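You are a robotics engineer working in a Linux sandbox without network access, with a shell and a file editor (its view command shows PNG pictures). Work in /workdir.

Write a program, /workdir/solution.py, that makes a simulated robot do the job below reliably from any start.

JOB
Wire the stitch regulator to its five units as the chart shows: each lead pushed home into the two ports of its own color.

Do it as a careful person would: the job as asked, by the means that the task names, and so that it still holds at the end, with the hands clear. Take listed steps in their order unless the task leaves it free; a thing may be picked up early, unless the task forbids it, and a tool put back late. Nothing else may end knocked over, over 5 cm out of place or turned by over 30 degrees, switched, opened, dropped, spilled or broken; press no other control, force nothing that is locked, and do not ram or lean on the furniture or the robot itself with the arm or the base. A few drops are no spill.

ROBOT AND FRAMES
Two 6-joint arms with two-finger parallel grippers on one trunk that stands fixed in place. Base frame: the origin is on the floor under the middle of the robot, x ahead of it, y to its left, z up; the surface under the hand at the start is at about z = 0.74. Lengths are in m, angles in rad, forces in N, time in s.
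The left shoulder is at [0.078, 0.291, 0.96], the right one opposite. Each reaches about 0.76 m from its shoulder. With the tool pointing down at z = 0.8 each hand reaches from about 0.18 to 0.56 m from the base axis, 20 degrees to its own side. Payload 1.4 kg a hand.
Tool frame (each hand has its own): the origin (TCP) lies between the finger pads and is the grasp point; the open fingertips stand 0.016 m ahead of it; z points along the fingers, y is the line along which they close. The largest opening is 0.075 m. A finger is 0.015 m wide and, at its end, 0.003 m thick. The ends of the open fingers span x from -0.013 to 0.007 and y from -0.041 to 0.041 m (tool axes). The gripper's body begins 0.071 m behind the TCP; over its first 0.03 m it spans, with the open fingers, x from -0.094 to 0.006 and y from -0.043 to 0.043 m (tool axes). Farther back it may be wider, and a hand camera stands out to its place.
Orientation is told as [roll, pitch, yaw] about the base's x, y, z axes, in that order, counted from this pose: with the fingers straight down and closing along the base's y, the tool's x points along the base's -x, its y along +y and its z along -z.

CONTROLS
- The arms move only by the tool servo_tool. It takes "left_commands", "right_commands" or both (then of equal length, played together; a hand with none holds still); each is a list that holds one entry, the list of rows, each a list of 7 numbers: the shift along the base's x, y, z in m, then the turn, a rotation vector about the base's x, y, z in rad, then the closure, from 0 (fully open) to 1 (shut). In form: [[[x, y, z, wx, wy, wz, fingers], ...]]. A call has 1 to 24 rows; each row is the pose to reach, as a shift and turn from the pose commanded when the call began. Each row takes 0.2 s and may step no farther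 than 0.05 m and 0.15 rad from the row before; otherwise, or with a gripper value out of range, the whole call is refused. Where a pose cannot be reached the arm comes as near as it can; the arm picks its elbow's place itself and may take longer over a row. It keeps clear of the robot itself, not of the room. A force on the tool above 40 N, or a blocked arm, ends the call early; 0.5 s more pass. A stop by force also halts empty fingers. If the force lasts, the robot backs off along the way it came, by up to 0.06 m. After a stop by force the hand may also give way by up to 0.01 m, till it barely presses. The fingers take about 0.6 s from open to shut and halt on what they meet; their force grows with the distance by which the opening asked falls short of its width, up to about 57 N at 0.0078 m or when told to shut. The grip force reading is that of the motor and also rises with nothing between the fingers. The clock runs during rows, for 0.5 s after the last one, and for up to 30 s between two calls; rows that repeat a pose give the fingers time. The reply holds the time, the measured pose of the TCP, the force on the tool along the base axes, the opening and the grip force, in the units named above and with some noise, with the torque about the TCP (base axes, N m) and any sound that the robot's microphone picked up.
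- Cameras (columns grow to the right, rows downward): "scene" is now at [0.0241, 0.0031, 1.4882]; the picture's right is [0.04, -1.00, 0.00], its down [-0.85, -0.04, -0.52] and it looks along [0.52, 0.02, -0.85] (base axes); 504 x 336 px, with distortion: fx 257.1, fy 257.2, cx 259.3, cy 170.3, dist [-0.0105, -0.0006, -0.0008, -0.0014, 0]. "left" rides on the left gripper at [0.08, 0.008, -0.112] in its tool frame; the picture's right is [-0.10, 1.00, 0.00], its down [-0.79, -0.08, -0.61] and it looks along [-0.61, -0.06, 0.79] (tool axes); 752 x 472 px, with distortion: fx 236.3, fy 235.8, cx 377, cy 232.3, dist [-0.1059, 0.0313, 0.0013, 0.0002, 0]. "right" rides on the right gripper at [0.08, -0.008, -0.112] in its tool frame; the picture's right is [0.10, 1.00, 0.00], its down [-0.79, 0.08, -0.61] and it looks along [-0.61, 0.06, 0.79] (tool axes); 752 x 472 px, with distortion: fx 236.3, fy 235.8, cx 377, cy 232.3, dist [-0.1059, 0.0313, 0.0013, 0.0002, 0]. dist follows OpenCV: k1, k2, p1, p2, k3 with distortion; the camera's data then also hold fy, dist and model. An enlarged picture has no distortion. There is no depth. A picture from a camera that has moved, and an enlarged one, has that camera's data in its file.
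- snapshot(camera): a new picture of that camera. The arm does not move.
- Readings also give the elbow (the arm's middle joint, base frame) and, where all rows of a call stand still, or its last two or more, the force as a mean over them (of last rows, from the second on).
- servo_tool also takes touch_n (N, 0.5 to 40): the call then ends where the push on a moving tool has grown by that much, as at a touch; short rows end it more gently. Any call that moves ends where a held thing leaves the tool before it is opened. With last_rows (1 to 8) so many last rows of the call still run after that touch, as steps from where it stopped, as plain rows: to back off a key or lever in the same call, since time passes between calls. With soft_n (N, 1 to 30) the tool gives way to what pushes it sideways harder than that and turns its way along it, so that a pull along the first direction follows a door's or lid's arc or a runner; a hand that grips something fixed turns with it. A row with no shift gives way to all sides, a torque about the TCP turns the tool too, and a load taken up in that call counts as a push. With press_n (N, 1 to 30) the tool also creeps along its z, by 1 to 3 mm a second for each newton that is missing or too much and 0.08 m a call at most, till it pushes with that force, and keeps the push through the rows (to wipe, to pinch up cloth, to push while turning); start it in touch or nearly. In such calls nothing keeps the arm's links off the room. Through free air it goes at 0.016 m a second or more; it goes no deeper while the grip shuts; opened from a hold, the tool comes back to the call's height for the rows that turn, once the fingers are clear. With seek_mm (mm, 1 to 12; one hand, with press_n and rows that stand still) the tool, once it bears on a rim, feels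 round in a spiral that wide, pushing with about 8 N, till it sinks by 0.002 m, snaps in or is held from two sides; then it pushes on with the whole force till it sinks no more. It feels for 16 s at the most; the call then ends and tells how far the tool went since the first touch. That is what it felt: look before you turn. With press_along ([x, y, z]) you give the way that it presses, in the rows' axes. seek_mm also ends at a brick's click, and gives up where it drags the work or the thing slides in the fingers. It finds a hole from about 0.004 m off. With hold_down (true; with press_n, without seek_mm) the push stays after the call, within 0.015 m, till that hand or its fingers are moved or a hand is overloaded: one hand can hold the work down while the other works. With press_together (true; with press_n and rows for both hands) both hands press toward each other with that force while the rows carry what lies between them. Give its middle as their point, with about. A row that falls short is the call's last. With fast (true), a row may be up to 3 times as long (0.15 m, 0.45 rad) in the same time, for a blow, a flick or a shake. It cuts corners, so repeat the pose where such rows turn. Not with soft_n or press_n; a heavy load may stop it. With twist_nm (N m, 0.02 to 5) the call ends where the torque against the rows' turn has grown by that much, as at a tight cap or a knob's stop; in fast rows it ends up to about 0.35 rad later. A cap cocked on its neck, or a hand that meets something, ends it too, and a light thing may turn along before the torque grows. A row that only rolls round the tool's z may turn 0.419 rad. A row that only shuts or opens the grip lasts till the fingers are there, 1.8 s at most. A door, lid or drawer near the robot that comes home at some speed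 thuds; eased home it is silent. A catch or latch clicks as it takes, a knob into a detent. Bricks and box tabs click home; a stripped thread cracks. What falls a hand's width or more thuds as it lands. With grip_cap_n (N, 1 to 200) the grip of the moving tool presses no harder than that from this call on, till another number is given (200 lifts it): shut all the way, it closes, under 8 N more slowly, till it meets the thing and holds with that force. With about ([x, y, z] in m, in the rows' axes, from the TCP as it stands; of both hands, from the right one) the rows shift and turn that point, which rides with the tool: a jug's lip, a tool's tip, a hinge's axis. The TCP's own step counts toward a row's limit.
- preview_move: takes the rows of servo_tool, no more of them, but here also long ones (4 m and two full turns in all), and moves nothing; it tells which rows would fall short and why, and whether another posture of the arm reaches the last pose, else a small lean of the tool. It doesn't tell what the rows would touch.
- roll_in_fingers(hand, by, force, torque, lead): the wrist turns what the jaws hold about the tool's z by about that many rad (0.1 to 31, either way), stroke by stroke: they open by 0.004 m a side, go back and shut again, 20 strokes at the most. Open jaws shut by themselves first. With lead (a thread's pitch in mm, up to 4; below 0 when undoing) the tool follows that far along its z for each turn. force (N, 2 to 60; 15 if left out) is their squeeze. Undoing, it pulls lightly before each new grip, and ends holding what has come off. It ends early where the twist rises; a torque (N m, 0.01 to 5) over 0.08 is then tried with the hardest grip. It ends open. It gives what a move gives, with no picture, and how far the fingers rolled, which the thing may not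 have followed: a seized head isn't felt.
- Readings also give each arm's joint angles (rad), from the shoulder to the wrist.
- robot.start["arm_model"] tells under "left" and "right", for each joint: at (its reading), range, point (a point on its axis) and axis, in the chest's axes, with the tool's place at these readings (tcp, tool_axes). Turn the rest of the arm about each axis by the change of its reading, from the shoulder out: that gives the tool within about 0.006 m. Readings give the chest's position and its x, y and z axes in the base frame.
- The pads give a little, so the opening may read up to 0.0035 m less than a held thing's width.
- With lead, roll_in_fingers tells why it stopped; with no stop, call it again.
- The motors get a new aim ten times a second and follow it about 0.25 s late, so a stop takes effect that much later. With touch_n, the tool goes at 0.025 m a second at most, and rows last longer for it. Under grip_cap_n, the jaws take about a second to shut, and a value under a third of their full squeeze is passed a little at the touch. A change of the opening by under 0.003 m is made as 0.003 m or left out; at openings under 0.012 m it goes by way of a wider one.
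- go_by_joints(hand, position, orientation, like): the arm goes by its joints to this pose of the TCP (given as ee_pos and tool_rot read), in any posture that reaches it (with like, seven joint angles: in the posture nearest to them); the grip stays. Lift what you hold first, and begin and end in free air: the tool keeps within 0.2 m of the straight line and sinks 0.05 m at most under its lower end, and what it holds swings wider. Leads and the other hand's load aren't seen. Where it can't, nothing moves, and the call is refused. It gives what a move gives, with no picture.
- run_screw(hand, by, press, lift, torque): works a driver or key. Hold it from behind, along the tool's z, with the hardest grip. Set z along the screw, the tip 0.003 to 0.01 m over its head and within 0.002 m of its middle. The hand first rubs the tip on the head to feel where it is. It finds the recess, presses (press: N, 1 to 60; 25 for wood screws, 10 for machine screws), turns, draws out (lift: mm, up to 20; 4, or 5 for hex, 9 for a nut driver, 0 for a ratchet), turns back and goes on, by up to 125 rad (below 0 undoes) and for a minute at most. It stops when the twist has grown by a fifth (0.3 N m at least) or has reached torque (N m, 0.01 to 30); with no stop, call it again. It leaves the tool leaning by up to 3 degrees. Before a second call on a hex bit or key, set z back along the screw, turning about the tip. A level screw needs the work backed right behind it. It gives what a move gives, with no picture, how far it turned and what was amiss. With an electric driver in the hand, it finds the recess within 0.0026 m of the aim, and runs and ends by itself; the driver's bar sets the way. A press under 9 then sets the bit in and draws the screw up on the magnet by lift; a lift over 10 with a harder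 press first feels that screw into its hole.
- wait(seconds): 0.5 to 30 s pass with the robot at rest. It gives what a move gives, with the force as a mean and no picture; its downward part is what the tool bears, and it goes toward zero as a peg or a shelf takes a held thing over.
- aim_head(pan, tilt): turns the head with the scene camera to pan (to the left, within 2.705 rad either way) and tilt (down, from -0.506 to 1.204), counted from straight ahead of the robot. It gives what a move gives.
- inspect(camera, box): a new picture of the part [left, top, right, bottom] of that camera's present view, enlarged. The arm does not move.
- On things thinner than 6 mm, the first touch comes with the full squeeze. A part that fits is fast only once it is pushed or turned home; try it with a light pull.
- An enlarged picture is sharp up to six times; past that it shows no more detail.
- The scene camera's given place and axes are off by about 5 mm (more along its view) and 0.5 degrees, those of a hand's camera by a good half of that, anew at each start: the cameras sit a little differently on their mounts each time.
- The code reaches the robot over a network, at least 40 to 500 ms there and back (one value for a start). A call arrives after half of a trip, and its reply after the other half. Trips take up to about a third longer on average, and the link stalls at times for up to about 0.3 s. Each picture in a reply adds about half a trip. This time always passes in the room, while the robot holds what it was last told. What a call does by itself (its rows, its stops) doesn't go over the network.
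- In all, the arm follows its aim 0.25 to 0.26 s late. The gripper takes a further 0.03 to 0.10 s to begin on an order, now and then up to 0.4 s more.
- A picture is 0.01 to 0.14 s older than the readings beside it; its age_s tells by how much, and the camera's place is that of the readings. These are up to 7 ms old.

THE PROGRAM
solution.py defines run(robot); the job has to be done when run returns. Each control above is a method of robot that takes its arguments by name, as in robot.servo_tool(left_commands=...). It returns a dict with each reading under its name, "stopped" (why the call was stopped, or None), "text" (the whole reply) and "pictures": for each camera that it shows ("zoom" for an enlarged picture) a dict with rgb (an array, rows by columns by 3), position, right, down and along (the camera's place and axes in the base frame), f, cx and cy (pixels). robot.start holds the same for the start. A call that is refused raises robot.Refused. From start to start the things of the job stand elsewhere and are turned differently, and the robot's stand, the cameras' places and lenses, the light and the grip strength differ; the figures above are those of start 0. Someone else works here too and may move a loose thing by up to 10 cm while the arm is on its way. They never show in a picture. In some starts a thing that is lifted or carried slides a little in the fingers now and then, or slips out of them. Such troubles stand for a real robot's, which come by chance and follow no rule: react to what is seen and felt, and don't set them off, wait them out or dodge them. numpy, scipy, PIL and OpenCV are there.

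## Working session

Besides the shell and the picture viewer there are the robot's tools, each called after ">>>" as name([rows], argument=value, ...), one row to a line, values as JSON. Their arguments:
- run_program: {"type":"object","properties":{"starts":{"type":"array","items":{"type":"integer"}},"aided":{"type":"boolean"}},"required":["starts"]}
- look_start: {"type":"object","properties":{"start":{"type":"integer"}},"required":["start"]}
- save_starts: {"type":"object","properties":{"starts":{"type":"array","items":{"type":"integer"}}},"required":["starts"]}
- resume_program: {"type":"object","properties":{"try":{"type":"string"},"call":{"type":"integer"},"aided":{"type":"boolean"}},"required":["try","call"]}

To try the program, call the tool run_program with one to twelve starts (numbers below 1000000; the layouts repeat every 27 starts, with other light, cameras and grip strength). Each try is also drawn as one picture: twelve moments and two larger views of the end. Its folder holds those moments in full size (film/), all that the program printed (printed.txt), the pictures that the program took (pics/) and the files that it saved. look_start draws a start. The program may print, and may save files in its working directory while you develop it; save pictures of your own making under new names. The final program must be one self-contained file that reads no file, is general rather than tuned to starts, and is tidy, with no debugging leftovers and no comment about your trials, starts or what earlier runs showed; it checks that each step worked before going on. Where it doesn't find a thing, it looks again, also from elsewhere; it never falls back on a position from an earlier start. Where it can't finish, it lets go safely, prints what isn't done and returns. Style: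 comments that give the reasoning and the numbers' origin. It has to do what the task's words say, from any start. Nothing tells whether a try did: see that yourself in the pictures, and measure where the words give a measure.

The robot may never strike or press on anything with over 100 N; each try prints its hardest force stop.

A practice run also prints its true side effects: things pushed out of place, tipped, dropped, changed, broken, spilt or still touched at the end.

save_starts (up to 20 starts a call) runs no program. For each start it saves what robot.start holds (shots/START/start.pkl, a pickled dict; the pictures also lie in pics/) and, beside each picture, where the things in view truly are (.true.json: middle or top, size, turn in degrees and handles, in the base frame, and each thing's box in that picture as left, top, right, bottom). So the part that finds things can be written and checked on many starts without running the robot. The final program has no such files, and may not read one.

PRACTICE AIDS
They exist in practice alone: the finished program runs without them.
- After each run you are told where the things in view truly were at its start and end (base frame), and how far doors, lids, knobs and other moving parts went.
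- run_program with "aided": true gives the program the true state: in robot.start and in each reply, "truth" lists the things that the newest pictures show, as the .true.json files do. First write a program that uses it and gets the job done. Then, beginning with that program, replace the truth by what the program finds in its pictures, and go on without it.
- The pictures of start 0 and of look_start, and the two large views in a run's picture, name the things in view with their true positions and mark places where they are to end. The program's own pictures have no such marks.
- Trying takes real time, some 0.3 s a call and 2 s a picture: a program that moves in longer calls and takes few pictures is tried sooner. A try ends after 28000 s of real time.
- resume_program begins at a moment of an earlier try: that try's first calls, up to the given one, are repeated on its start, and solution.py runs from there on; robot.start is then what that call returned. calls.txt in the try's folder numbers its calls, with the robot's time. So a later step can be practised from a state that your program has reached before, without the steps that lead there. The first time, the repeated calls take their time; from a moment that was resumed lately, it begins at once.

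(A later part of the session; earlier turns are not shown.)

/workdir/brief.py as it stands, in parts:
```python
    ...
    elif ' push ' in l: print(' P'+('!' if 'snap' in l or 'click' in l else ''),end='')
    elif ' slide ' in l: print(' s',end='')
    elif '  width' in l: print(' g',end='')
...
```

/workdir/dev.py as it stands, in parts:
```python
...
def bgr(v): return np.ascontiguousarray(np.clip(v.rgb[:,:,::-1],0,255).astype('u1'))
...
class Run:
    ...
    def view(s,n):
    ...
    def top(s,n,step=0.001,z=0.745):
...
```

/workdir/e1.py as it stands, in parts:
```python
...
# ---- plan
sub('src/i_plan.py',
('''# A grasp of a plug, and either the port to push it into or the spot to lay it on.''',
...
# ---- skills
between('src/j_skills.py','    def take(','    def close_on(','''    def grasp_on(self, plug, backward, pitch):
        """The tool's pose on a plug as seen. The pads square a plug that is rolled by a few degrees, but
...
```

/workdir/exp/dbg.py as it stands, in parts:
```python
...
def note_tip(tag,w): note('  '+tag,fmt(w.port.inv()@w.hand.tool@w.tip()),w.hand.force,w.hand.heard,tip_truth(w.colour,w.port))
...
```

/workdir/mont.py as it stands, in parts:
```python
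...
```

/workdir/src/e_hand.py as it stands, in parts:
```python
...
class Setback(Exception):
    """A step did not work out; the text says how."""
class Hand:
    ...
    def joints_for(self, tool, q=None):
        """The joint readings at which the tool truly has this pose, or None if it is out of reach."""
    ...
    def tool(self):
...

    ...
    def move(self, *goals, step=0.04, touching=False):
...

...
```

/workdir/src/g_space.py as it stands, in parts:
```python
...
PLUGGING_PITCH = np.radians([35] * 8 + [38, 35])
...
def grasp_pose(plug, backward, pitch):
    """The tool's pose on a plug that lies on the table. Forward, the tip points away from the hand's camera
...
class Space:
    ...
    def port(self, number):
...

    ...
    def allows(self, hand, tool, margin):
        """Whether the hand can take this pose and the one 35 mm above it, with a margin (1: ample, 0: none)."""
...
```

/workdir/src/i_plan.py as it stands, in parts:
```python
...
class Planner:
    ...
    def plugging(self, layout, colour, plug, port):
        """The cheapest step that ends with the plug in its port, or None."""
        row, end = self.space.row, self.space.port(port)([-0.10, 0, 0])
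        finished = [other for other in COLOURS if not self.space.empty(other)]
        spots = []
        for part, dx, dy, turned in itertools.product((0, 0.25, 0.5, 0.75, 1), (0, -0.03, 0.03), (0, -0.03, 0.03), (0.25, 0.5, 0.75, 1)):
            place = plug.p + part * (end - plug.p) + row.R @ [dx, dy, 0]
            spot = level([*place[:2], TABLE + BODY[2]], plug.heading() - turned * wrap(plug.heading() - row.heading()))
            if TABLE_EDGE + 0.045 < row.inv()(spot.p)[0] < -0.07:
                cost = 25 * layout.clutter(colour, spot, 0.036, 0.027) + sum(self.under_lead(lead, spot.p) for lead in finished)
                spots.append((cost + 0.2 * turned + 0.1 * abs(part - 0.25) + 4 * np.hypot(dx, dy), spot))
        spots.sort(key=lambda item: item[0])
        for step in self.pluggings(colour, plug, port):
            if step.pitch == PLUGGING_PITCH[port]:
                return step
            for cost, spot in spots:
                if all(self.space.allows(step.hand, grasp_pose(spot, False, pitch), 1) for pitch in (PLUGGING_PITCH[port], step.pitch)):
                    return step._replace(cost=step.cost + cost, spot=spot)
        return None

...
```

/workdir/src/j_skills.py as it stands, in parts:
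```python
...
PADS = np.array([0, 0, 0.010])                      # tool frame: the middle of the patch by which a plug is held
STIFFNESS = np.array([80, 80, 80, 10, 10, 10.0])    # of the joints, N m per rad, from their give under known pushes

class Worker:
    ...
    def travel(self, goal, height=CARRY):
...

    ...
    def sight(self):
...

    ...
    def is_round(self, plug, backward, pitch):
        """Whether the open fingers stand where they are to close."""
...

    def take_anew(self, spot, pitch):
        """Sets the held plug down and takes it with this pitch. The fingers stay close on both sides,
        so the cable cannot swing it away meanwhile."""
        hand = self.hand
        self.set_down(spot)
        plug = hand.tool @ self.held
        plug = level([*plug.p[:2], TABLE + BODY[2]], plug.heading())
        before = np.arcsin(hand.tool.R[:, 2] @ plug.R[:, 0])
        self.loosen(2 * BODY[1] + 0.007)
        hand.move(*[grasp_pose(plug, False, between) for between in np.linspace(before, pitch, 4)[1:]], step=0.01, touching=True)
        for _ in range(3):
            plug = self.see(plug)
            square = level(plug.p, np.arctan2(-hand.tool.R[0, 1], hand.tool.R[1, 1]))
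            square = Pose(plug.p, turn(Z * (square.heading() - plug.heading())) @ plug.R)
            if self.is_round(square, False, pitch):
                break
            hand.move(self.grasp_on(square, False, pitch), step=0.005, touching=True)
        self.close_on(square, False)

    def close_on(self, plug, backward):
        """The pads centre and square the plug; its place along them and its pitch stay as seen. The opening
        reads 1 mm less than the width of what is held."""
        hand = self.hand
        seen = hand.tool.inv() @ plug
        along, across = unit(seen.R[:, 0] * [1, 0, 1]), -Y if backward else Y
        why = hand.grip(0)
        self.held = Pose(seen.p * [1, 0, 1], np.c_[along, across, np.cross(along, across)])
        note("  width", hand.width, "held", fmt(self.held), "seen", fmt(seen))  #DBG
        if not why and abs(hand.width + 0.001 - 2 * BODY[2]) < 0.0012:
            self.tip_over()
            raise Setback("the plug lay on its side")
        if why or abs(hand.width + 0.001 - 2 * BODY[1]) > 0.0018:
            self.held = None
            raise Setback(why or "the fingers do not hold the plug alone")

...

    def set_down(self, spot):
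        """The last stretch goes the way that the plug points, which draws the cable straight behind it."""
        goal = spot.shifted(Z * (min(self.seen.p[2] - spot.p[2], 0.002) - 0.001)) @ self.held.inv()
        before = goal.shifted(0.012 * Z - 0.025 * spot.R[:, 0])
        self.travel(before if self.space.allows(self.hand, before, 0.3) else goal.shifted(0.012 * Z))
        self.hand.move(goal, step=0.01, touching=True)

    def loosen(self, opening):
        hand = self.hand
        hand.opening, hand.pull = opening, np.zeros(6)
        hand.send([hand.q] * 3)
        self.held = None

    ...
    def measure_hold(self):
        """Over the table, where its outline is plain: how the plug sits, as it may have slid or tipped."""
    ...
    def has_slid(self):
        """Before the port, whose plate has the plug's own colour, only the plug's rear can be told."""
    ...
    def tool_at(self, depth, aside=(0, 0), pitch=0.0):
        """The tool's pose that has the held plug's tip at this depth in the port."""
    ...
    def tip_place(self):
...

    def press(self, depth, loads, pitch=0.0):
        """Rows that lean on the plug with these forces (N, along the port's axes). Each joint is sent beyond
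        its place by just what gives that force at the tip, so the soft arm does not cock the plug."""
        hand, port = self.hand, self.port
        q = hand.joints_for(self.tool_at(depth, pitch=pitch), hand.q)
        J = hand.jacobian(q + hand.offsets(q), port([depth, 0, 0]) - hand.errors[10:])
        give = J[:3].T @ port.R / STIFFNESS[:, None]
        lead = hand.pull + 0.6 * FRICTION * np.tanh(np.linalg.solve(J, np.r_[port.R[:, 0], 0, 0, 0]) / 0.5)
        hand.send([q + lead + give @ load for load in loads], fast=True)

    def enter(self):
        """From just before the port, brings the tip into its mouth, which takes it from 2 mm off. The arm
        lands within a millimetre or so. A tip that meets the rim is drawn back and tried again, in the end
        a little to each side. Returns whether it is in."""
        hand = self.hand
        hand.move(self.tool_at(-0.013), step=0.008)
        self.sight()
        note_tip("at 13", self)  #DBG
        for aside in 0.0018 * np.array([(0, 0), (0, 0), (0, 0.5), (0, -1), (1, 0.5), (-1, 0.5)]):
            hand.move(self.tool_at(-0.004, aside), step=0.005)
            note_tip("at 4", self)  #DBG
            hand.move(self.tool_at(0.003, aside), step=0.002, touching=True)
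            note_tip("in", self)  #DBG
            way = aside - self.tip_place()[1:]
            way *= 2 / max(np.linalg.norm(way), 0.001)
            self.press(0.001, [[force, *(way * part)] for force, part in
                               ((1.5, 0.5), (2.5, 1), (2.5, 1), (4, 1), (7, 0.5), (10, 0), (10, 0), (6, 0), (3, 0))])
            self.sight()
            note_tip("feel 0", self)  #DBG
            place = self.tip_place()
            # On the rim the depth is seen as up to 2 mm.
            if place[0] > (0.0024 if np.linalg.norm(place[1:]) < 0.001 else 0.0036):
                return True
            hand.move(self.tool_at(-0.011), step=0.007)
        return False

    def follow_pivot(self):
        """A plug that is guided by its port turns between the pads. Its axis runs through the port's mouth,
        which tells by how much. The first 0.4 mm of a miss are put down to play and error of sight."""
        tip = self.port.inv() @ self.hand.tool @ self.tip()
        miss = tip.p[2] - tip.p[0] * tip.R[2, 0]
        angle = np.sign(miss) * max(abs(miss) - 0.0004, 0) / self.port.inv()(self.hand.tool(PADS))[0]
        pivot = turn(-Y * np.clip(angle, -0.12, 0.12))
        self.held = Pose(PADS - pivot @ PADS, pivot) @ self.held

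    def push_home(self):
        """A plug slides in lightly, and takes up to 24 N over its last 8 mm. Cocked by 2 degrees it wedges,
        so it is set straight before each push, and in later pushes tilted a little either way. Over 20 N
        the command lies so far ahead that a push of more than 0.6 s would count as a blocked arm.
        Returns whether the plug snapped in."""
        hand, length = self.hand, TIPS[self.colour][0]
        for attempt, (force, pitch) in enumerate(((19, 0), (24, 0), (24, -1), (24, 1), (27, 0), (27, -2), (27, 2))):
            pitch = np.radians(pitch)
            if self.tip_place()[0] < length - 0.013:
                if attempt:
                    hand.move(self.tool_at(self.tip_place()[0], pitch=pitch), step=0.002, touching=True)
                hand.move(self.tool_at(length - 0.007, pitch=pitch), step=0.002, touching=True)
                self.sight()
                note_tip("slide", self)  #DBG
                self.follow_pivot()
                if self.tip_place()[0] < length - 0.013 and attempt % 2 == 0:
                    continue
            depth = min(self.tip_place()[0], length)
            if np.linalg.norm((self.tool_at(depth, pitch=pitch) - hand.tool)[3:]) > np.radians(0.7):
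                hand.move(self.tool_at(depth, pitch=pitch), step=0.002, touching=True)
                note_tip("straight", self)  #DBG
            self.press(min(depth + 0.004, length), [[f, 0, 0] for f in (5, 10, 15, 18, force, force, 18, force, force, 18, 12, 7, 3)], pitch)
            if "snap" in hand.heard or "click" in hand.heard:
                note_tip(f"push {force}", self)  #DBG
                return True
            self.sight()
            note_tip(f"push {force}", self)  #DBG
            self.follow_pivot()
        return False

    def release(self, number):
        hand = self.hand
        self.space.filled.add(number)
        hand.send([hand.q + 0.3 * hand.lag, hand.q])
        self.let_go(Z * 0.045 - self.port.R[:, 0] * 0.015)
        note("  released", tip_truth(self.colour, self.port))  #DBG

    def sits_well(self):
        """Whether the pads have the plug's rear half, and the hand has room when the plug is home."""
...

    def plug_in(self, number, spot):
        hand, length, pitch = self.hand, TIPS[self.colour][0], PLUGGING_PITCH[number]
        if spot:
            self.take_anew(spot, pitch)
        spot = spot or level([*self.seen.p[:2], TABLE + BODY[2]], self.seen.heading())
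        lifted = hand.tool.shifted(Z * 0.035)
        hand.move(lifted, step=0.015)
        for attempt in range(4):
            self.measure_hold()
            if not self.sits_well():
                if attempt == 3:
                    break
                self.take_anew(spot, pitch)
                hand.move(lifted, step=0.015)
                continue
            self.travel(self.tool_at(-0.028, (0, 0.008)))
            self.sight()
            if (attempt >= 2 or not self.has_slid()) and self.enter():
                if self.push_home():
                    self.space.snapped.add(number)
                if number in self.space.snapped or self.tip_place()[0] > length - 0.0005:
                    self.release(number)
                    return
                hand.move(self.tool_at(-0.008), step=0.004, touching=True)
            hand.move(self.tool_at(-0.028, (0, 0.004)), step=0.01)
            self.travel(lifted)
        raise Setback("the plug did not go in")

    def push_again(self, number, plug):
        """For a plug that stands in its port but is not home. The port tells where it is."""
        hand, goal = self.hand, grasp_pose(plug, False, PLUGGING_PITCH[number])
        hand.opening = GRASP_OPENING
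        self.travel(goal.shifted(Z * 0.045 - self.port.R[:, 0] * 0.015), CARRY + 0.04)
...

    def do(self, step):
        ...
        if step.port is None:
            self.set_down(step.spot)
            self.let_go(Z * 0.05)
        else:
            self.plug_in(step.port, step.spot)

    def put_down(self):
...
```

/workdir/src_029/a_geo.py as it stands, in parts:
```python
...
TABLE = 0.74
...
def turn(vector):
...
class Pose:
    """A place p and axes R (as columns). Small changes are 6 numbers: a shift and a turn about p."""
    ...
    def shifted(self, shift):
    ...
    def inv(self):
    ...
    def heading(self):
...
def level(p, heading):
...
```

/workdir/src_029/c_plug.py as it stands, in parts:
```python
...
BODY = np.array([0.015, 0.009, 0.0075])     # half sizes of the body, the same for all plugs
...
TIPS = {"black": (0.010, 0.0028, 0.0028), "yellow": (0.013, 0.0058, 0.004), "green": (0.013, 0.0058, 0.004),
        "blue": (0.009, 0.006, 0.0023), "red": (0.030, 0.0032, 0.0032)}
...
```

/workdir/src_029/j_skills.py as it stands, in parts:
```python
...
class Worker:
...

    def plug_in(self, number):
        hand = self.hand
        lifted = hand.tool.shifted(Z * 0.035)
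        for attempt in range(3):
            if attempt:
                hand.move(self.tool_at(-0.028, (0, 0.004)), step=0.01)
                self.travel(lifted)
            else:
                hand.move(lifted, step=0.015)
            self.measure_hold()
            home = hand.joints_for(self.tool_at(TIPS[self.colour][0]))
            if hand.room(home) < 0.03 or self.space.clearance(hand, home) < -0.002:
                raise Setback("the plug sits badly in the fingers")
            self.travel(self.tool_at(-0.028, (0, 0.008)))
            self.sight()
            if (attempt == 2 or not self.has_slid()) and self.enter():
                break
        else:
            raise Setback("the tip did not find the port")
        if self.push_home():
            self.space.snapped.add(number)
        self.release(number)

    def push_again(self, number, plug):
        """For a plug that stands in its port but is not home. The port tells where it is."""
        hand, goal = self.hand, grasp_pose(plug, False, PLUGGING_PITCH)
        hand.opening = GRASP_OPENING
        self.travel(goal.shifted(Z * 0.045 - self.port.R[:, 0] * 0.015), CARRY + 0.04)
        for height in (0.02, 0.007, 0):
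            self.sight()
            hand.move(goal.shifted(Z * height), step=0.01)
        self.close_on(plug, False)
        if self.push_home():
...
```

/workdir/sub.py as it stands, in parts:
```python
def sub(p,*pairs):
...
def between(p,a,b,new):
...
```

```bash
cd /workdir; cp -r src src_030; cat > ed.py <<'E'
from sub import *
p='src/j_skills.py'
between(p,'    def take_anew(','    def close_on(','''    def take_anew(self, spot, pitch):
        """Sets the held plug down and takes it with this pitch. It is brought a little beyond the spot first,
        which slackens the cable, and the fingers stay close on both sides, so that it cannot swing away."""
        hand = self.hand
        self.set_down(spot, 0.015)
        plug = hand.tool @ self.held
        plug = level([*plug.p[:2], TABLE + BODY[2]], plug.heading())
        before = np.arcsin(hand.tool.R[:, 2] @ plug.R[:, 0])
        self.loosen(2 * BODY[1] + 0.003)
        hand.move(*[grasp_pose(plug, False, between) for between in np.linspace(before, pitch, 4)[1:]], step=0.01, touching=True)
        if not self.is_round(plug, False, pitch):
            hand.move(grasp_pose(plug, False, pitch), step=0.005, touching=True)
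        self.close_on(plug, False)

''')
between(p,'    def set_down(','    def loosen(','''    def set_down(self, spot, run_up):
        """Lowers the held plug onto the spot, coming from this far ahead of it."""
        goal = spot.shifted(Z * (min(self.seen.p[2] - spot.p[2], 0.002) - 0.001)) @ self.held.inv()
        before = goal.shifted(0.012 * Z + run_up * spot.R[:, 0])
        self.travel(before if self.space.allows(self.hand, before, 0.3) else goal.shifted(0.012 * Z))
        self.hand.move(goal, step=0.01, touching=True)

''')
sub(p,("            self.set_down(step.spot)\n","            self.set_down(step.spot, -0.025)            # coming from behind draws the cable straight\n"),
("def press(self, depth, loads, pitch=0.0):","def press(self, depth, loads, aside=(0, 0), pitch=0.0):"),
("hand.joints_for(self.tool_at(depth, pitch=pitch), hand.q)\n        J","hand.joints_for(self.tool_at(depth, aside, pitch), hand.q)\n        J"),
("port([depth, 0, 0]) - hand","port([depth, *aside]) - hand"))
between(p,'    def enter(','    def follow_pivot(','''    def touch_plate(self):
        """The camera tells least well how far along its line of sight the plug sits; that may be 5 mm off.
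        A touch on the plate beside the mouth tells it. To show the same outline from 1 mm farther off,
        the plug has to be pitched by 0.45 degrees."""
        hand, aside = self.hand, (0.008 * self.hand.side, 0)
        hand.move(self.tool_at(-0.010, aside), self.tool_at(-0.004, aside), self.tool_at(0.001, aside), step=0.005, touching=True)
        self.press(0.001, [[force, 0, 0] for force in (3, 6, 8, 8, 5, 3)], aside)
        self.sight()
        note_tip("plate", self)  #DBG
        depth, across, _ = self.tip_place()
        if abs(across) > 0.005:
            tip, farther = self.tip(), np.clip(PLATE_DEPTH - depth, -0.007, 0.007)
            ray = -tip.inv()(hand.mount.p)
            self.held = tip @ Pose(farther * ray / ray[0], turn(-Y * 8 * farther)) @ tip.inv() @ self.held
        hand.move(self.tool_at(-0.009, aside), self.tool_at(-0.011), step=0.007)

    def enter(self):
        """From just before the port, brings the tip into its mouth, which takes it from 1.5 mm off. The arm
        lands within a millimetre or so. A tip that meets the rim is drawn back and tried again, in the end
        a little to each side. Returns whether it is in."""
        hand = self.hand
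        for aside in 0.0018 * np.array([(0, 0), (0, 0), (0, 0.5), (0, -1), (1, 0.5), (-1, 0.5)]):
            hand.move(self.tool_at(-0.005, aside), step=0.005)
            note_tip("at 4", self)  #DBG
            hand.move(self.tool_at(0.003, aside), step=0.002, touching=True)
            note_tip("in", self)  #DBG
            way = aside - self.tip_place()[1:]
            way *= 2 / max(np.linalg.norm(way), 0.001)
            self.press(0.001, [[force, *(way * part)] for force, part in
                               ((1.5, 0.5), (2.5, 1), (2.5, 1), (4, 1), (7, 0.5), (10, 0), (10, 0), (6, 0), (3, 0))])
            least = 0.0016 if np.linalg.norm(self.tip_place()[1:]) < 0.0015 else 0.0028
            if self.colour == "red":            # its long pin slides in freely for 11 mm
                note_tip("feel red", self)  #DBG
                hand.move(self.tool_at(0.014), step=0.002, touching=True)
                least = 0.006
            self.sight()
            note_tip("feel 0", self)  #DBG
            if self.tip_place()[0] > least:
                return True
            hand.move(self.tool_at(-0.011), step=0.007)
        return False

''')
between(p,'    def push_home(','    def release(','''    def push_home(self):
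        """A plug takes up to 24 N. Cocked by 2 degrees it wedges, so it is set straight before each push, and
        in later pushes tilted a little either way. Over 20 N the command lies so far ahead that a push of more
        than 0.6 s would count as a blocked arm. Returns whether the plug snapped in."""
        hand, length = self.hand, TIPS[self.colour][0]
        for attempt, (force, pitch) in enumerate(((19, 0), (24, 0), (24, 0), (24, -1), (24, 1), (27, -2), (27, 2))):
            depth, pitch = min(self.tip_place()[0], length), np.radians(pitch)
            if depth > 0.003:
                self.follow_pivot()
            elif attempt == 2:                  # it has not got past the mouth
                break
            if np.linalg.norm((self.tool_at(depth, pitch=pitch) - hand.tool)[3:]) > np.radians(0.7):
                hand.move(self.tool_at(depth, pitch=pitch), step=0.002, touching=True)
                note_tip("straight", self)  #DBG
            loads = [[f, 0, 0] for f in (5, 10, 15, 18, force, force, 18, force, force, 18, 12, 7, 3)]
            self.press(min(depth + 0.004, length), loads, pitch=pitch)
            if "snap" in hand.heard or "click" in hand.heard:
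                note_tip(f"push {force}", self)  #DBG
                return True
            self.sight()
            note_tip(f"push {force}", self)  #DBG
        return False

''')
between(p,'    def plug_in(','    def push_again(','''    def plug_in(self, number):
        """Takes the held plug to its port. Whenever something is amiss, it goes back over the spot where the
        plug was picked up, to see how it sits, and to take it anew if need be."""
        hand, length = self.hand, TIPS[self.colour][0]
        lifted = hand.tool.shifted(Z * 0.035)
        hand.move(lifted, step=0.015)
        for attempt in range(4):
            self.measure_hold()
            if not self.sits_well():
                if attempt >= 2:
                    break
                plug = hand.tool @ self.held
                self.take_anew(level([*plug.p[:2], TABLE + BODY[2]], plug.heading()), PLUGGING_PITCH[number])
                lifted = hand.tool.shifted(Z * 0.035)
                hand.move(lifted, step=0.015)
                continue
            self.travel(self.tool_at(-0.028, (0, 0.008)))
            self.sight()
            if attempt >= 2 or not self.has_slid():
                self.touch_plate()
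                if self.enter():
                    if self.push_home():
                        self.space.snapped.add(number)
                    if number in self.space.snapped or self.tip_place()[0] > length - 0.001:
                        self.release(number)
                        return
                    hand.move(self.tool_at(-0.008), step=0.004, touching=True)
            hand.move(self.tool_at(-0.028, (0, 0.004)), step=0.01)
            self.travel(lifted)
        raise Setback("the plug did not go in")

''')
sub(p,("""        else:
            self.plug_in(step.port, step.spot)""","""            return
        if step.spot:
            self.take_anew(step.spot, PLUGGING_PITCH[step.port])
        self.plug_in(step.port)"""),
("STIFFNESS = np","PLATE_DEPTH = 0.0005                                # how deep a tip seems to be that leans on a port's plate\nSTIFFNESS = np"))
sub('src/i_plan.py',("cost + 0.2 * turned + 0.1 * abs(part - 0.25) + 4 * np.hypot(dx, dy), spot","cost + 0.2 * turned + 6 * np.linalg.norm(spot.p - plug.p), spot"))
sub('brief.py',("    elif ' slide ' in l: print(' s',end='')","    elif ' plate ' in l: print(' t%s'%l.split('[')[1].split()[0],end='')"))
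E
python3 ed.py; ./b.sh exp/dbg.py
```

```text
(no output)
```

>>> run_program(starts=[2,5,6,7], aided=true)

```text
start 2: the program ran to its end; ended at 837 s after 518 calls; force stops 0; side effects: none; picture: runs/031_start2/film.png
truly, at the start (base frame, m): black lead middle [0.46, 0.373, 0.743]; black plug middle [0.387, 0.463, 0.747], turned 87.0 degrees; black plug middle [0.382, 0.379, 0.747], turned 87.0 degrees; yellow lead middle [0.468, 0.157, 0.743]; yellow plug middle [0.405, 0.132, 0.747], turned 101.0 degrees; yellow plug middle [0.42, 0.049, 0.747], turned 102.0 degrees; green lead middle [0.371, 0.07, 0.743]; green plug middle [0.273, 0.139, 0.747], turned 82.0 degrees; green plug middle [0.263, 0.056, 0.747], turned 83.0 degrees; blue lead middle [0.469, -0.086, 0.743]; blue plug middle [0.379, -0.055, 0.747], turned 125.0 degrees; blue plug middle [0.428, -0.124, 0.747], turned 125.0 degrees; red lead middle [0.444, -0.232, 0.743]; red plug middle [0.341, -0.178, 0.747], turned 89.0 degrees; red plug middle [0.339, -0.262, 0.747], turned 89.0 degrees
truly, at the end (base frame, m): black lead middle [0.402, 0.276, 0.76]; black plug middle [0.48, 0.15, 0.782], turned -90.0 degrees; black plug middle [0.48, 0.385, 0.782], turned -90.0 degrees; yellow lead middle [0.458, 0.201, 0.759]; yellow plug middle [0.481, 0.305, 0.782], turned -90.0 degrees; yellow plug middle [0.481, 0.1, 0.782], turned -90.0 degrees; green lead middle [0.428, 0.14, 0.762]; green plug middle [0.481, 0.228, 0.782], turned -90.0 degrees; green plug middle [0.481, 0.05, 0.782], turned -90.0 degrees; blue lead middle [0.468, -0.092, 0.761]; blue plug middle [0.479, 0.0, 0.782], turned -90.0 degrees; blue plug middle [0.479, -0.155, 0.782], turned -90.0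 degrees; red lead middle [0.399, -0.154, 0.764]; red plug middle [0.49, -0.265, 0.782], turned -89.0 degrees; red plug middle [0.49, -0.05, 0.782], turned -90.0 degrees
56 SETBACK the fingers do not hold the plug alone
342 SETBACK no free way
All ten plugs are home.
calls 518 clock 834.4

start 5: the program ran to its end; ended at 922 s after 575 calls; force stops 0; side effects: none; picture: runs/031_start5/film.png
truly, at the start (base frame, m): black lead middle [0.452, 0.374, 0.745]; black plug middle [0.389, 0.471, 0.747], turned 75.0 degrees; black plug middle [0.367, 0.39, 0.747], turned 75.0 degrees; yellow lead middle [0.456, 0.236, 0.745]; yellow plug middle [0.402, 0.341, 0.747], turned 69.0 degrees; yellow plug middle [0.372, 0.263, 0.747], turned 69.0 degrees; green lead middle [0.411, 0.059, 0.743]; green plug middle [0.304, 0.089, 0.747], turned 97.0 degrees; green plug middle [0.314, 0.006, 0.747], turned 97.0 degrees; blue lead middle [0.466, -0.095, 0.743]; blue plug middle [0.383, -0.047, 0.747], turned 92.0 degrees; blue plug middle [0.386, -0.13, 0.747], turned 92.0 degrees; red lead middle [0.47, -0.257, 0.743]; red plug middle [0.372, -0.252, 0.747], turned 118.0 degrees; red plug middle [0.411, -0.326, 0.747], turned 118.0 degrees
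truly, at the end (base frame, m): black lead middle [0.451, 0.256, 0.77]; black plug middle [0.48, 0.15, 0.782], turned -90.0 degrees; black plug middle [0.48, 0.385, 0.782], turned 91.0 degrees; yellow lead middle [0.451, 0.225, 0.761]; yellow plug middle [0.481, 0.305, 0.782], turned -90.0 degrees; yellow plug middle [0.481, 0.1, 0.782], turned -91.0 degrees; green lead middle [0.43, 0.173, 0.767]; green plug middle [0.481, 0.05, 0.782], turned 89.0 degrees; green plug middle [0.481, 0.228, 0.782], turned -89.0 degrees; blue lead middle [0.471, -0.089, 0.761]; blue plug middle [0.479, 0.0, 0.782], turned -90.0 degrees; blue plug middle [0.479, -0.155, 0.782], turned -90.0 degrees; red lead middle [0.429, -0.161, 0.76]; red plug middle [0.49, -0.05, 0.782], turned -90.0 degrees; red plug middle [0.49, -0.265, 0.782], turned -90.0 degrees
105 SETBACK no free way
110 SETBACK no free way
430 SETBACK the fingers do not hold the plug alone
All ten plugs are home.
calls 575 clock 919.7

start 6: the program ran to its end; ended at 1012 s after 571 calls; force stops 0; side effects: none; picture: runs/031_start6/film.png
truly, at the start (base frame, m): black lead middle [0.41, 0.462, 0.743]; black plug middle [0.302, 0.469, 0.747], turned 109.0 degrees; black plug middle [0.329, 0.39, 0.747], turned 109.0 degrees; yellow lead middle [0.389, 0.267, 0.743]; yellow plug middle [0.279, 0.267, 0.747], turned 112.0 degrees; yellow plug middle [0.311, 0.189, 0.747], turned 112.0 degrees; green lead middle [0.469, 0.074, 0.743]; green plug middle [0.433, 0.102, 0.747], turned 52.0 degrees; green plug middle [0.381, 0.036, 0.747], turned 52.0 degrees; blue lead middle [0.476, -0.064, 0.744]; blue plug middle [0.436, -0.024, 0.747], turned 65.0 degrees; blue plug middle [0.4, -0.1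, 0.747], turned 65.0 degrees; red lead middle [0.472, -0.213, 0.743]; red plug middle [0.388, -0.215, 0.747], turned 118.0 degrees; red plug middle [0.428, -0.289, 0.747], turned 118.0 degrees; wiring chart middle [0.745, 0.169, 0.873], turned -92.0 degrees
truly, at the end (base frame, m): black lead middle [0.422, 0.324, 0.761]; black plug middle [0.48, 0.435, 0.782], turned -90.0 degrees; black plug middle [0.48, 0.2, 0.782], turned -90.0 degrees; yellow lead middle [0.459, 0.245, 0.761]; yellow plug middle [0.481, 0.355, 0.782], turned -90.0 degrees; yellow plug middle [0.481, 0.15, 0.782], turned -90.0 degrees; green lead middle [0.441, 0.193, 0.778]; green plug middle [0.481, 0.278, 0.782], turned -90.0 degrees; green plug middle [0.481, 0.1, 0.782], turned -90.0 degrees; blue lead middle [0.467, -0.032, 0.76]; blue plug middle [0.479, 0.05, 0.782], turned -90.0 degrees; blue plug middle [0.479, -0.105, 0.782], turned -90.0 degrees; red lead middle [0.425, -0.11, 0.768]; red plug middle [0.49, 0.0, 0.782], turned -90.0 degrees; red plug middle [0.49, -0.215, 0.782], turned -90.0 degrees
299 SETBACK the fingers do not hold the plug alone
313 SETBACK the fingers do not hold the plug alone
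526 SETBACK the fingers do not hold the plug alone
All ten plugs are home.
calls 571 clock 1009.0

start 7: the program ran to its end; ended at 1163 s after 621 calls; force stops 1, the hardest at 40 N; side effects: none; picture: runs/031_start7/film.png
truly, at the start (base frame, m): black lead middle [0.514, 0.371, 0.743]; black plug middle [0.463, 0.461, 0.747], turned 65.0 degrees; black plug middle [0.427, 0.385, 0.747], turned 65.0 degrees; yellow lead middle [0.507, 0.149, 0.743]; yellow plug middle [0.427, 0.141, 0.747], turned 95.0 degrees; yellow plug middle [0.434, 0.057, 0.747], turned 95.0 degrees; green lead middle [0.43, 0.063, 0.743]; green plug middle [0.318, 0.102, 0.747], turned 104.0 degrees; green plug middle [0.338, 0.021, 0.747], turned 104.0 degrees; blue lead middle [0.518, -0.106, 0.743]; blue plug middle [0.442, -0.072, 0.747], turned 88.0 degrees; blue plug middle [0.44, -0.156, 0.747], turned 88.0 degrees; red lead middle [0.507, -0.273, 0.743]; red plug middle [0.439, -0.235, 0.747], turned 63.0 degrees; red plug middle [0.401, -0.31, 0.747], turned 63.0 degrees
truly, at the end (base frame, m): black lead middle [0.475, 0.268, 0.76]; black plug middle [0.53, 0.385, 0.782], turned -90.0 degrees; black plug middle [0.53, 0.15, 0.782], turned -90.0 degrees; yellow lead middle [0.452, 0.232, 0.759]; yellow plug middle [0.402, 0.107, 0.749], turned -113.0 degrees; yellow plug middle [0.531, 0.305, 0.782], turned -90.0 degrees; green lead middle [0.444, 0.129, 0.773]; green plug middle [0.529, 0.051, 0.782], turned -92.0 degrees; green plug middle [0.528, 0.226, 0.782], turned -84.0 degrees; blue lead middle [0.522, -0.079, 0.76]; blue plug middle [0.529, 0.0, 0.782], turned -90.0 degrees; blue plug middle [0.529, -0.155, 0.782], turned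 -90.0 degrees; red lead middle [0.492, -0.155, 0.76]; red plug middle [0.54, -0.05, 0.782], turned -90.0 degrees; red plug middle [0.54, -0.265, 0.782], turned -90.0 degrees
388 SETBACK the plug lay on its side
405 SETBACK the plug lay on its side
421 SETBACK the plug lay on its side
435 SETBACK out of reach
494 SETBACK the plug lay on its side
541 SETBACK the plug lay on its side
576 SETBACK the plug lay on its side
597 SETBACK the plug lay on its side
Not done: the yellow lead is not home in the regulator.
calls 621 clock 1159.1
```

```bash
cd /workdir; python3 brief.py 031_start7 | cut -c1-260
```

```text
   [9] bla(-117,334 155) bla(-81,410 155) bla(-27,430 192) yel(-116,92 185) yel(-109,8 185) gre(-224,53 194) gre(-205,-28 193) blu(-105,-205 178) blu(-103,-121 177) red(-135,-364 152) red(-96,-290 152) yel>gre
9 3.5 left black (-117,334 155) B 3 -> (-77,207 285) g   [35] bla(-102,201 265) 
35 0.8 left black (-102,201 265) A 35 ->  3 g t1.9 f f P!   [69] bla(-90,398 101) 
69 0.5 left black (-90,398 101) A 35 ->  0 g t1.1 f P!   [98]  
98 4.3 left blue (-103,-121 177) B 15 -> (-163,-81 105) g   [114] blu(-160,-86 141) blu(-105,-207 169) 
114 2.8 right blue (-160,-86 141) A 20 -> (-145,-77 106) 6 g g t2.4 f P!   [158]  
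158 3.3 right blue (-106,-208 168) B 3 -> (-80,-230 300) g   [175] blu(-90,-242 274) 
175 0.7 right blue (-90,-242 274) A 38 ->  8 g t1.3 f P!   [204]  
204 4.2 right red (-96,-290 152) B 15 -> (-183,-206 90) g   [220] red(-175,-212 121) red(-137,-364 167) 
220 2.7 right red (-175,-212 121) A 20 -> (-156,-214 91) 7 g g t0.6 f P P!   [259] red(-147,-361 208) 
259 3.2 right red (-147,-361 208) B -12 -> (-80,-320 300) g   [275] red(-84,-325 297) 
275 0.7 right red (-84,-325 297) A 35 ->  9 g t1.3 f P P!   [307]  
307 5.2 right yellow (-109,8 185) B 15 -> (-156,-93 255) g   [323] yel(-157,-88 210) yel(-146,89 148) 
323 2.6 left yellow (-157,-88 210) A 20 -> (-187,-88 248) 1 g g t-2.7 f P!   [360] yel(-153,107 201) 
360 4.1 left yellow (-153,107 201) B -12 -> (-170,99 270) g   [376] yel(-155,93 216) 
376 2.2 left yellow (-155,93 216) A 3 -> (-141,112 252) 4 g TIP **  the plug lay on its side   [393]  
393 3.7 left yellow (-152,90 220) A 3 -> (-139,110 255) 4 g TIP **  the plug lay on its side   [410]  
410 5.1 left yellow (-146,89 220) B -12 -> (-170,99 270) g TIP **  the plug lay on its side   [425]  
425 4.3 left yellow (-140,89 226) A 20 -> (-160,109 260) 4 g TIP **  out of reach   [440]  
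440 2.2 left green (-205,-28 193) A -12 -> (-175,-28 235) 2 g g t1.7 f P!   [475]  
475 6.0 right yellow (-139,89 225) B 25 -> (-207,128 270) g TIP **  the plug lay on its side   [498] gre(-217,57 228) 
498 2.4 left green (-217,57 228) A 35 ->  5 g t0.9 f P!   [528] yel(-106,81 247) 
528 9.0 left yellow (-106,81 247) A 20 -> (-131,58 304) 4 g TIP **  the plug lay on its side   [545] yel(-89,81 253) 
545 5.9 right yellow (-89,81 253) B 25 -> (-190,64 270) g <servo_tool stopped in row 7 (right hand): the force on the tool passed its limit at 40 N (the readings are fro>   [565] yel(-153,56 238) 
565 1.7 left yellow (-153,56 238) A 35 ->  4 g TIP **  the plug lay on its side   [580] yel(-142,60 244) 
580 6.5 left yellow (-142,60 244) A 35 ->  4 g TIP **  the plug lay on its side   [601]  
   [606] bla(-36,462 196) 
   [611] bla(-31,169 187) 
   [616]  
   [621] bla(-26,487 193) 
```

```bash
cd /workdir; for s in 2 5 6; do python3 brief.py 031_start$s | sed 's/   \[.*//' | grep -E ' t|\*\*' | cut -c1-160; done
```

```text
36 2.2 right blue (-110,-276 273) A 20 -> (-80,-276 316) 8 g g g **  the fingers do not hold the plug alone
62 0.9 right blue (-66,-291 283) A 38 ->  8 g t1.2 f P P!
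119 2.0 right blue (-183,-47 135) A 35 ->  6 g t1.9 f P!
164 0.4 left yellow (-97,227 83) A 35 ->  1 g t1.5 f f f P!
219 2.7 left yellow (-109,67 291) A 35 ->  4 g t-0.8 f P!
264 2.6 left black (-170,445 151) A 3 -> (-170,445 114) 3 g g g g t1.5 f P!
312 0.7 left black (-164,306 104) A 35 ->  0 g t1.2 f P!
341 4.2 left red (-144,-230 178) B 25 -> (-186,-124 90) **  no free way
362 3.7 right red (-134,-442 237) A 20 -> (-104,-442 268) 7 g g t-1.1 f P P!
400 0.7 right red (-171,-225 295) A 35 ->  9 g t1.9 f P P P!
452 2.0 left green (-172,230 98) A 20 -> (-172,260 74) 2 g g t1.7 f P!
487 1.9 left green (-255,1 213) A 35 ->  5 g t0.6 f P!
34 1.8 right blue (-90,-6 108) A 35 ->  6 g t2.2 f P!
104 4.7 left blue (-101,-195 249) A 25 -> (-80,-190 315) **  no free way
109 6.2 left blue (-101,-195 249) A 25 -> (-80,-190 315) **  no free way
130 1.8 right blue (-94,-198 304) A 38 ->  8 g t1.5 f P!
175 1.5 right red (-83,-373 232) A -25 -> (-100,-345 264) 9 g g t1.9 f P P!
231 1.7 right red (-202,-119 126) A 35 ->  7 g t1.2 f P P!
265 2.2 left green (-179,-45 187) A -25 -> (-149,-45 230) 2 g g t1.5 f P P!
305 2.9 left green (-194,57 206) A 3 -> (-171,43 244) 5 g g t-3.7 f P P!
374 3.3 left black (-220,469 152) A 3 -> (-220,439 114) 3 g g t2.5 f P!
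409 2.7 left black (-207,287 126) A 3 -> (-207,287 95) 0 g g g **  the fingers do not hold the plug alone
452 2.6 left black (-85,281 61) A 35 ->  0 g t2. f P P!
484 3.7 left yellow (-180,123 230) A 20 -> (-180,153 263) 4 g g t-2.7 f P P!
537 3.1 left yellow (-193,244 127) A -25 -> (-176,279 95) 1 g g t1.7 f P P!
35 0.4 left yellow (-84,253 100) A 35 ->  1 g t-0.4 f P P!
82 2.0 left yellow (-145,42 233) A 20 -> (-134,44 297) 4 g g t-3.2 f P!
135 1.8 left black (-202,189 239) A 3 -> (-202,189 269) 3 g g t0.1 f P!
169 1.1 left black (-219,373 133) A 35 ->  0 g t1.2 f P!
223 3.6 right blue (-60,-123 156) A -25 -> (-120,-98 117) 6 g g t3.5 f P!
291 2.9 right blue (-119,-216 286) A 20 -> (-149,-246 304) 8 g **  the fingers do not hold the plug alone
305 4.4 right blue (-127,-218 289) A 20 -> (-157,-248 307) 8 g **  the fingers do not hold the plug alone
335 1.2 right blue (-89,-187 331) A 38 ->  8 g t2. f f P!
385 3.2 right red (-127,-263 134) A 3 -> (-97,-263 101) 7 g g t1.6 f P P!
426 1.7 right red (-119,-359 260) A 3 -> (-130,-345 285) 9 g g t1.8 f P P!
464 1.9 left green (-89,2 76) A 20 -> (-119,32 57) 2 g g t1.5 f f P P!
505 2.5 left green (-182,-48 200) A 3 -> (-171,-24 240) 5 g g g **  the fingers do not hold the plug alone
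532 2.5 left green (-197,-31 209) A 20 -> (-179,-16 247) 5 g g t-3.7 f P P!
```

```bash
cd /workdir; awk '$1>=360 && $1<=440' runs/031_start7/notes.txt | grep -v -E 'LAYOUT|SEATED' | cut -c1-170;  awk '$1>=545 && $1<=565' runs/031_start7/notes.txt | grep -v -E 'LAYOUT' | cut -c1-250; grep SEATED runs/031_start7/notes.txt | tail -9; cat an32.py
```

```text
360 STEP 4.1 left yellow (-153,107 201) B -12 -> (-170,99 270) 
363   see yellow [-153.6  105.7  -35.1] [  -0.6    0.6 -158.9] 0.99 err [ 4. -3. -1.] 0
365   see yellow [-154.2  104.9  -35.2] [  -0.4    1.3 -159.1] 0.99 err [ 4. -4. -1.] 0
367   see yellow [-153.9  105.2  -34.7] [   0.     1.4 -159.4] 1.0 err [ 4. -4. -1.] -0
367   grasp miss [0.8 0.2 0.6] [0.4 0.1 0.1]
368   width 0.0171 held [ 0.3  0.  15. ] [180.  -13.4   0. ] seen [ 0.3  0.2 15. ] [-179.9  -13.4    0.2]
376 STEP 2.2 left yellow (-155,93 216) A 3 -> (-141,112 252) 4
380   see yellow [-160.1   88.7  -30.7] [  90.9    8.  -138.8] 1.0 err [ 2. -4.  0.] -90
382   see yellow [-160.1   88.4  -30.9] [  90.7    9.2 -138.9] 1.0 err [ 2. -5.  0.] -90
384   see yellow [-160.2   88.   -30.9] [  90.5    9.3 -138.7] 1.0 err [ 2. -5.  0.] -89
384   grasp miss [ 0.4 -2.2 -0.9] [0.2 1.  0.8]
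385   width 0.014 held [-4.3  0.  12.1] [180.   -4.8 180. ] seen [-4.3  2.2 12.1] [-89.3  -4.8 179.8]
385   tipping 0.01 1
388 SETBACK the plug lay on its side
393 STEP 3.7 left yellow (-152,90 220) A 3 -> (-139,110 255) 4
397   see yellow [-155.6   86.9  -30.6] [  90.9    8.5 -136.2] 1.0 err [ 2. -4.  0.] -89
399   see yellow [-155.9   86.2  -30.6] [  90.7    9.4 -136.3] 1.0 err [ 2. -5.  0.] -89
401   see yellow [-156.2   85.9  -31.2] [  90.5    9.4 -136.1] 1.0 err [ 2. -5. -0.] -89
401   grasp miss [-0.4 -0.1  1.3] [1.2 0.4 1.4]
402   width 0.014 held [-5.4  0.  14.2] [180.   -4.3 180. ] seen [-5.4  0.1 14.2] [-89.6  -4.3 179.8]
402   tipping 0.01 1
405 SETBACK the plug lay on its side
410 STEP 5.1 left yellow (-146,89 220) B -12 -> (-170,99 270) 
413   see yellow [-148.7   86.4  -33.7] [  89.3    5.9 -134.6] 1.0 err [ 4. -4. -3.] -89
415   see yellow [-148.4   86.9  -31.1] [  90.2    7.3 -134.5] 1.0 err [ 5. -3. -0.] -89
417   see yellow [-148.6   87.   -32.6] [  90.2    6.1 -134.9] 1.0 err [ 4. -3. -2.] -90
417   grasp miss [ 0.8 -0.3  1.6] [-0.1 -0.2  1.4]
418   width 0.014 held [ 0.6 -0.  16. ] [180.  -12.3   0. ] seen [ 0.6 -0.3 16. ] [-89.5 -12.3   0.7]
418   tipping 0.01 1
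421 SETBACK the plug lay on its side
425 STEP 4.3 left yellow (-140,89 226) A 20 -> (-160,109 260) 4
428   see yellow [-143.8   85.6  -31.6] [  90.8    5.1 -130.9] 1.0 err [ 2. -4.  0.] -90
430   see yellow [-143.4   85.9  -31.1] [  90.4    6.6 -131.1] 1.0 err [ 3. -4.  1.] -90
432   see yellow [-143.5   85.6  -31.9] [  90.2    6.1 -131. ] 1.0 err [ 3. -4.  0.] -90
432   grasp miss [-0.  -3.8  0.5] [-0.8  0.5  1.4]
433   width 0.014 held [-5.3  0.  15.4] [180.  -21.1 180. ] seen [-5.3  3.9 15.4] [ -89.   -21.1 -180. ]
433   tipping 0.01 1
435 SETBACK out of reach
440 STEP 2.2 left green (-205,-28 193) A -12 -> (-175,-28 235) 2
545 SEATED 0:-0.7/0.9 1:0.2/0.7 2:-0.0/1.0 3:-1.2/0.8 5:-0.8/1.0 6:-0.5/0.6 7:-0.2/0.8 8:0.2/0.9 9:0.4/0.9
545 STEP 5.9 right yellow (-89,81 253) B 25 -> (-190,64 270) 
548   see yellow [-91.8  84.1 -30.4] [  88.7    7.3 -100.7] 0.85 err [2. 3. 2.] -89
550   see yellow [-90.8  81.5 -30.3] [  90.4    6.4 -101.1] 0.82 err [3. 1. 2.] -90
552   see yellow [-91.3  81.4 -32.2] [  90.2    6.7 -100.9] 0.85 err [ 3.  1. -0.] -90
552   grasp miss [-0.9  0.6  4.1] [-2.  -1.9  0.1]
554   see yellow [-91.6  81.7 -31.8] [  90.6    6.9 -101. ] 0.81 err [2. 1. 0.] -90
554   grasp miss [-0.3  0.2  0.8] [-0.5 -0.9  1.3]
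555   width 0.0157 held [ 1.   0.  13.9] [180.   23.7   0. ] seen [ 1.   0.2 13.9] [-89.3  23.7   0.5]
560   ! servo_tool stopped in row 7 (right hand): the force on the tool passed its limit at 40 N (the readings are from after the stop); the commanded pose is now the measured one []
565 SEATED 0:-0.7/0.9 1:0.3/0.7 2:1.3/0.9 3:-1.2/0.7 5:1.3/1.1 6:-0.5/0.6 7:-0.2/0.8 8:0.2/0.9 9:0.4/0.9
565 STEP 1.7 left yellow (-153,56 238) A 35 ->  4
528 SEATED 0:-0.7/0.9 1:0.2/0.7 2:-0.0/1.1 3:-1.2/0.8 5:-0.8/1.0 6:-0.5/0.6 7:-0.2/0.8 8:0.2/0.9 9:0.4/0.9
545 SEATED 0:-0.7/0.9 1:0.2/0.7 2:-0.0/1.0 3:-1.2/0.8 5:-0.8/1.0 6:-0.5/0.6 7:-0.2/0.8 8:0.2/0.9 9:0.4/0.9
565 SEATED 0:-0.7/0.9 1:0.3/0.7 2:1.3/0.9 3:-1.2/0.7 5:1.3/1.1 6:-0.5/0.6 7:-0.2/0.8 8:0.2/0.9 9:0.4/0.9
580 SEATED 0:-0.7/0.9 1:0.3/0.7 2:-0.6/0.8 3:-1.2/0.8 5:1.4/1.1 6:-0.5/0.6 7:-0.3/0.8 8:0.2/0.9 9:0.4/0.8
601 SEATED 0:-0.6/0.8 1:0.3/0.7 2:0.8/0.9 3:-1.2/0.7 5:1.4/1.0 6:-0.5/0.6 7:-0.2/0.8 8:0.2/0.9 9:0.5/0.9
606 SEATED 0:-2.0/1.0 1:-0.7/0.8 2:0.1/1.0 3:-1.8/0.9 5:0.7/0.9 6:-1.3/0.6 7:-1.2/0.8 8:-0.7/0.9 9:-0.5/0.8
611 SEATED 0:-0.0/0.9 1:1.1/0.7 2:2.2/0.9 3:-0.6/0.8 5:1.9/1.0 6:-0.1/0.7 7:0.1/0.9 8:0.5/0.9 9:0.7/0.8
616 SEATED 0:0.1/0.8 1:0.9/0.7 2:2.2/1.0 3:0.1/0.8 5:2.6/1.1 6:0.5/0.6 7:0.6/0.9 8:1.2/0.9 9:1.4/0.9
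621 SEATED 0:-0.7/0.9 1:0.4/0.7 2:1.5/0.9 3:-0.8/0.8 5:1.7/1.1 6:-0.3/0.6 7:0.0/0.8 8:0.4/0.9 9:0.3/0.8
import sys
from dev import *
R=Run(sys.argv[1]); L=R.layouts()
ns=[int(a) for a in sys.argv[2:]] or L
ims=[R.top(n,0.0016 if len(ns)>4 else 0.001) for n in ns]
cols=2 if len(ns)>2 else 1
while len(ims)%cols: ims.append(ims[0]*0)
cv2.imwrite('o.png',np.vstack([np.hstack(ims[i:i+cols]) for i in range(0,len(ims),cols)]))
```

```bash
cd /workdir; python3 - <<'E'
from dev import *
R=Run('031_start7')
ims=[cv2.resize(R.top(n,0.0007)[:, 330:830],None,fx=0.8,fy=0.8,interpolation=cv2.INTER_AREA) for n in (360,376,545)]
b=[cv2.resize(bgr(R.view(n)),(400,251)) for n in (380,548,554)]
cv2.imwrite('o.png',np.vstack([np.hstack(ims),np.hstack(b)]))
E
```

```text
(no output)
```

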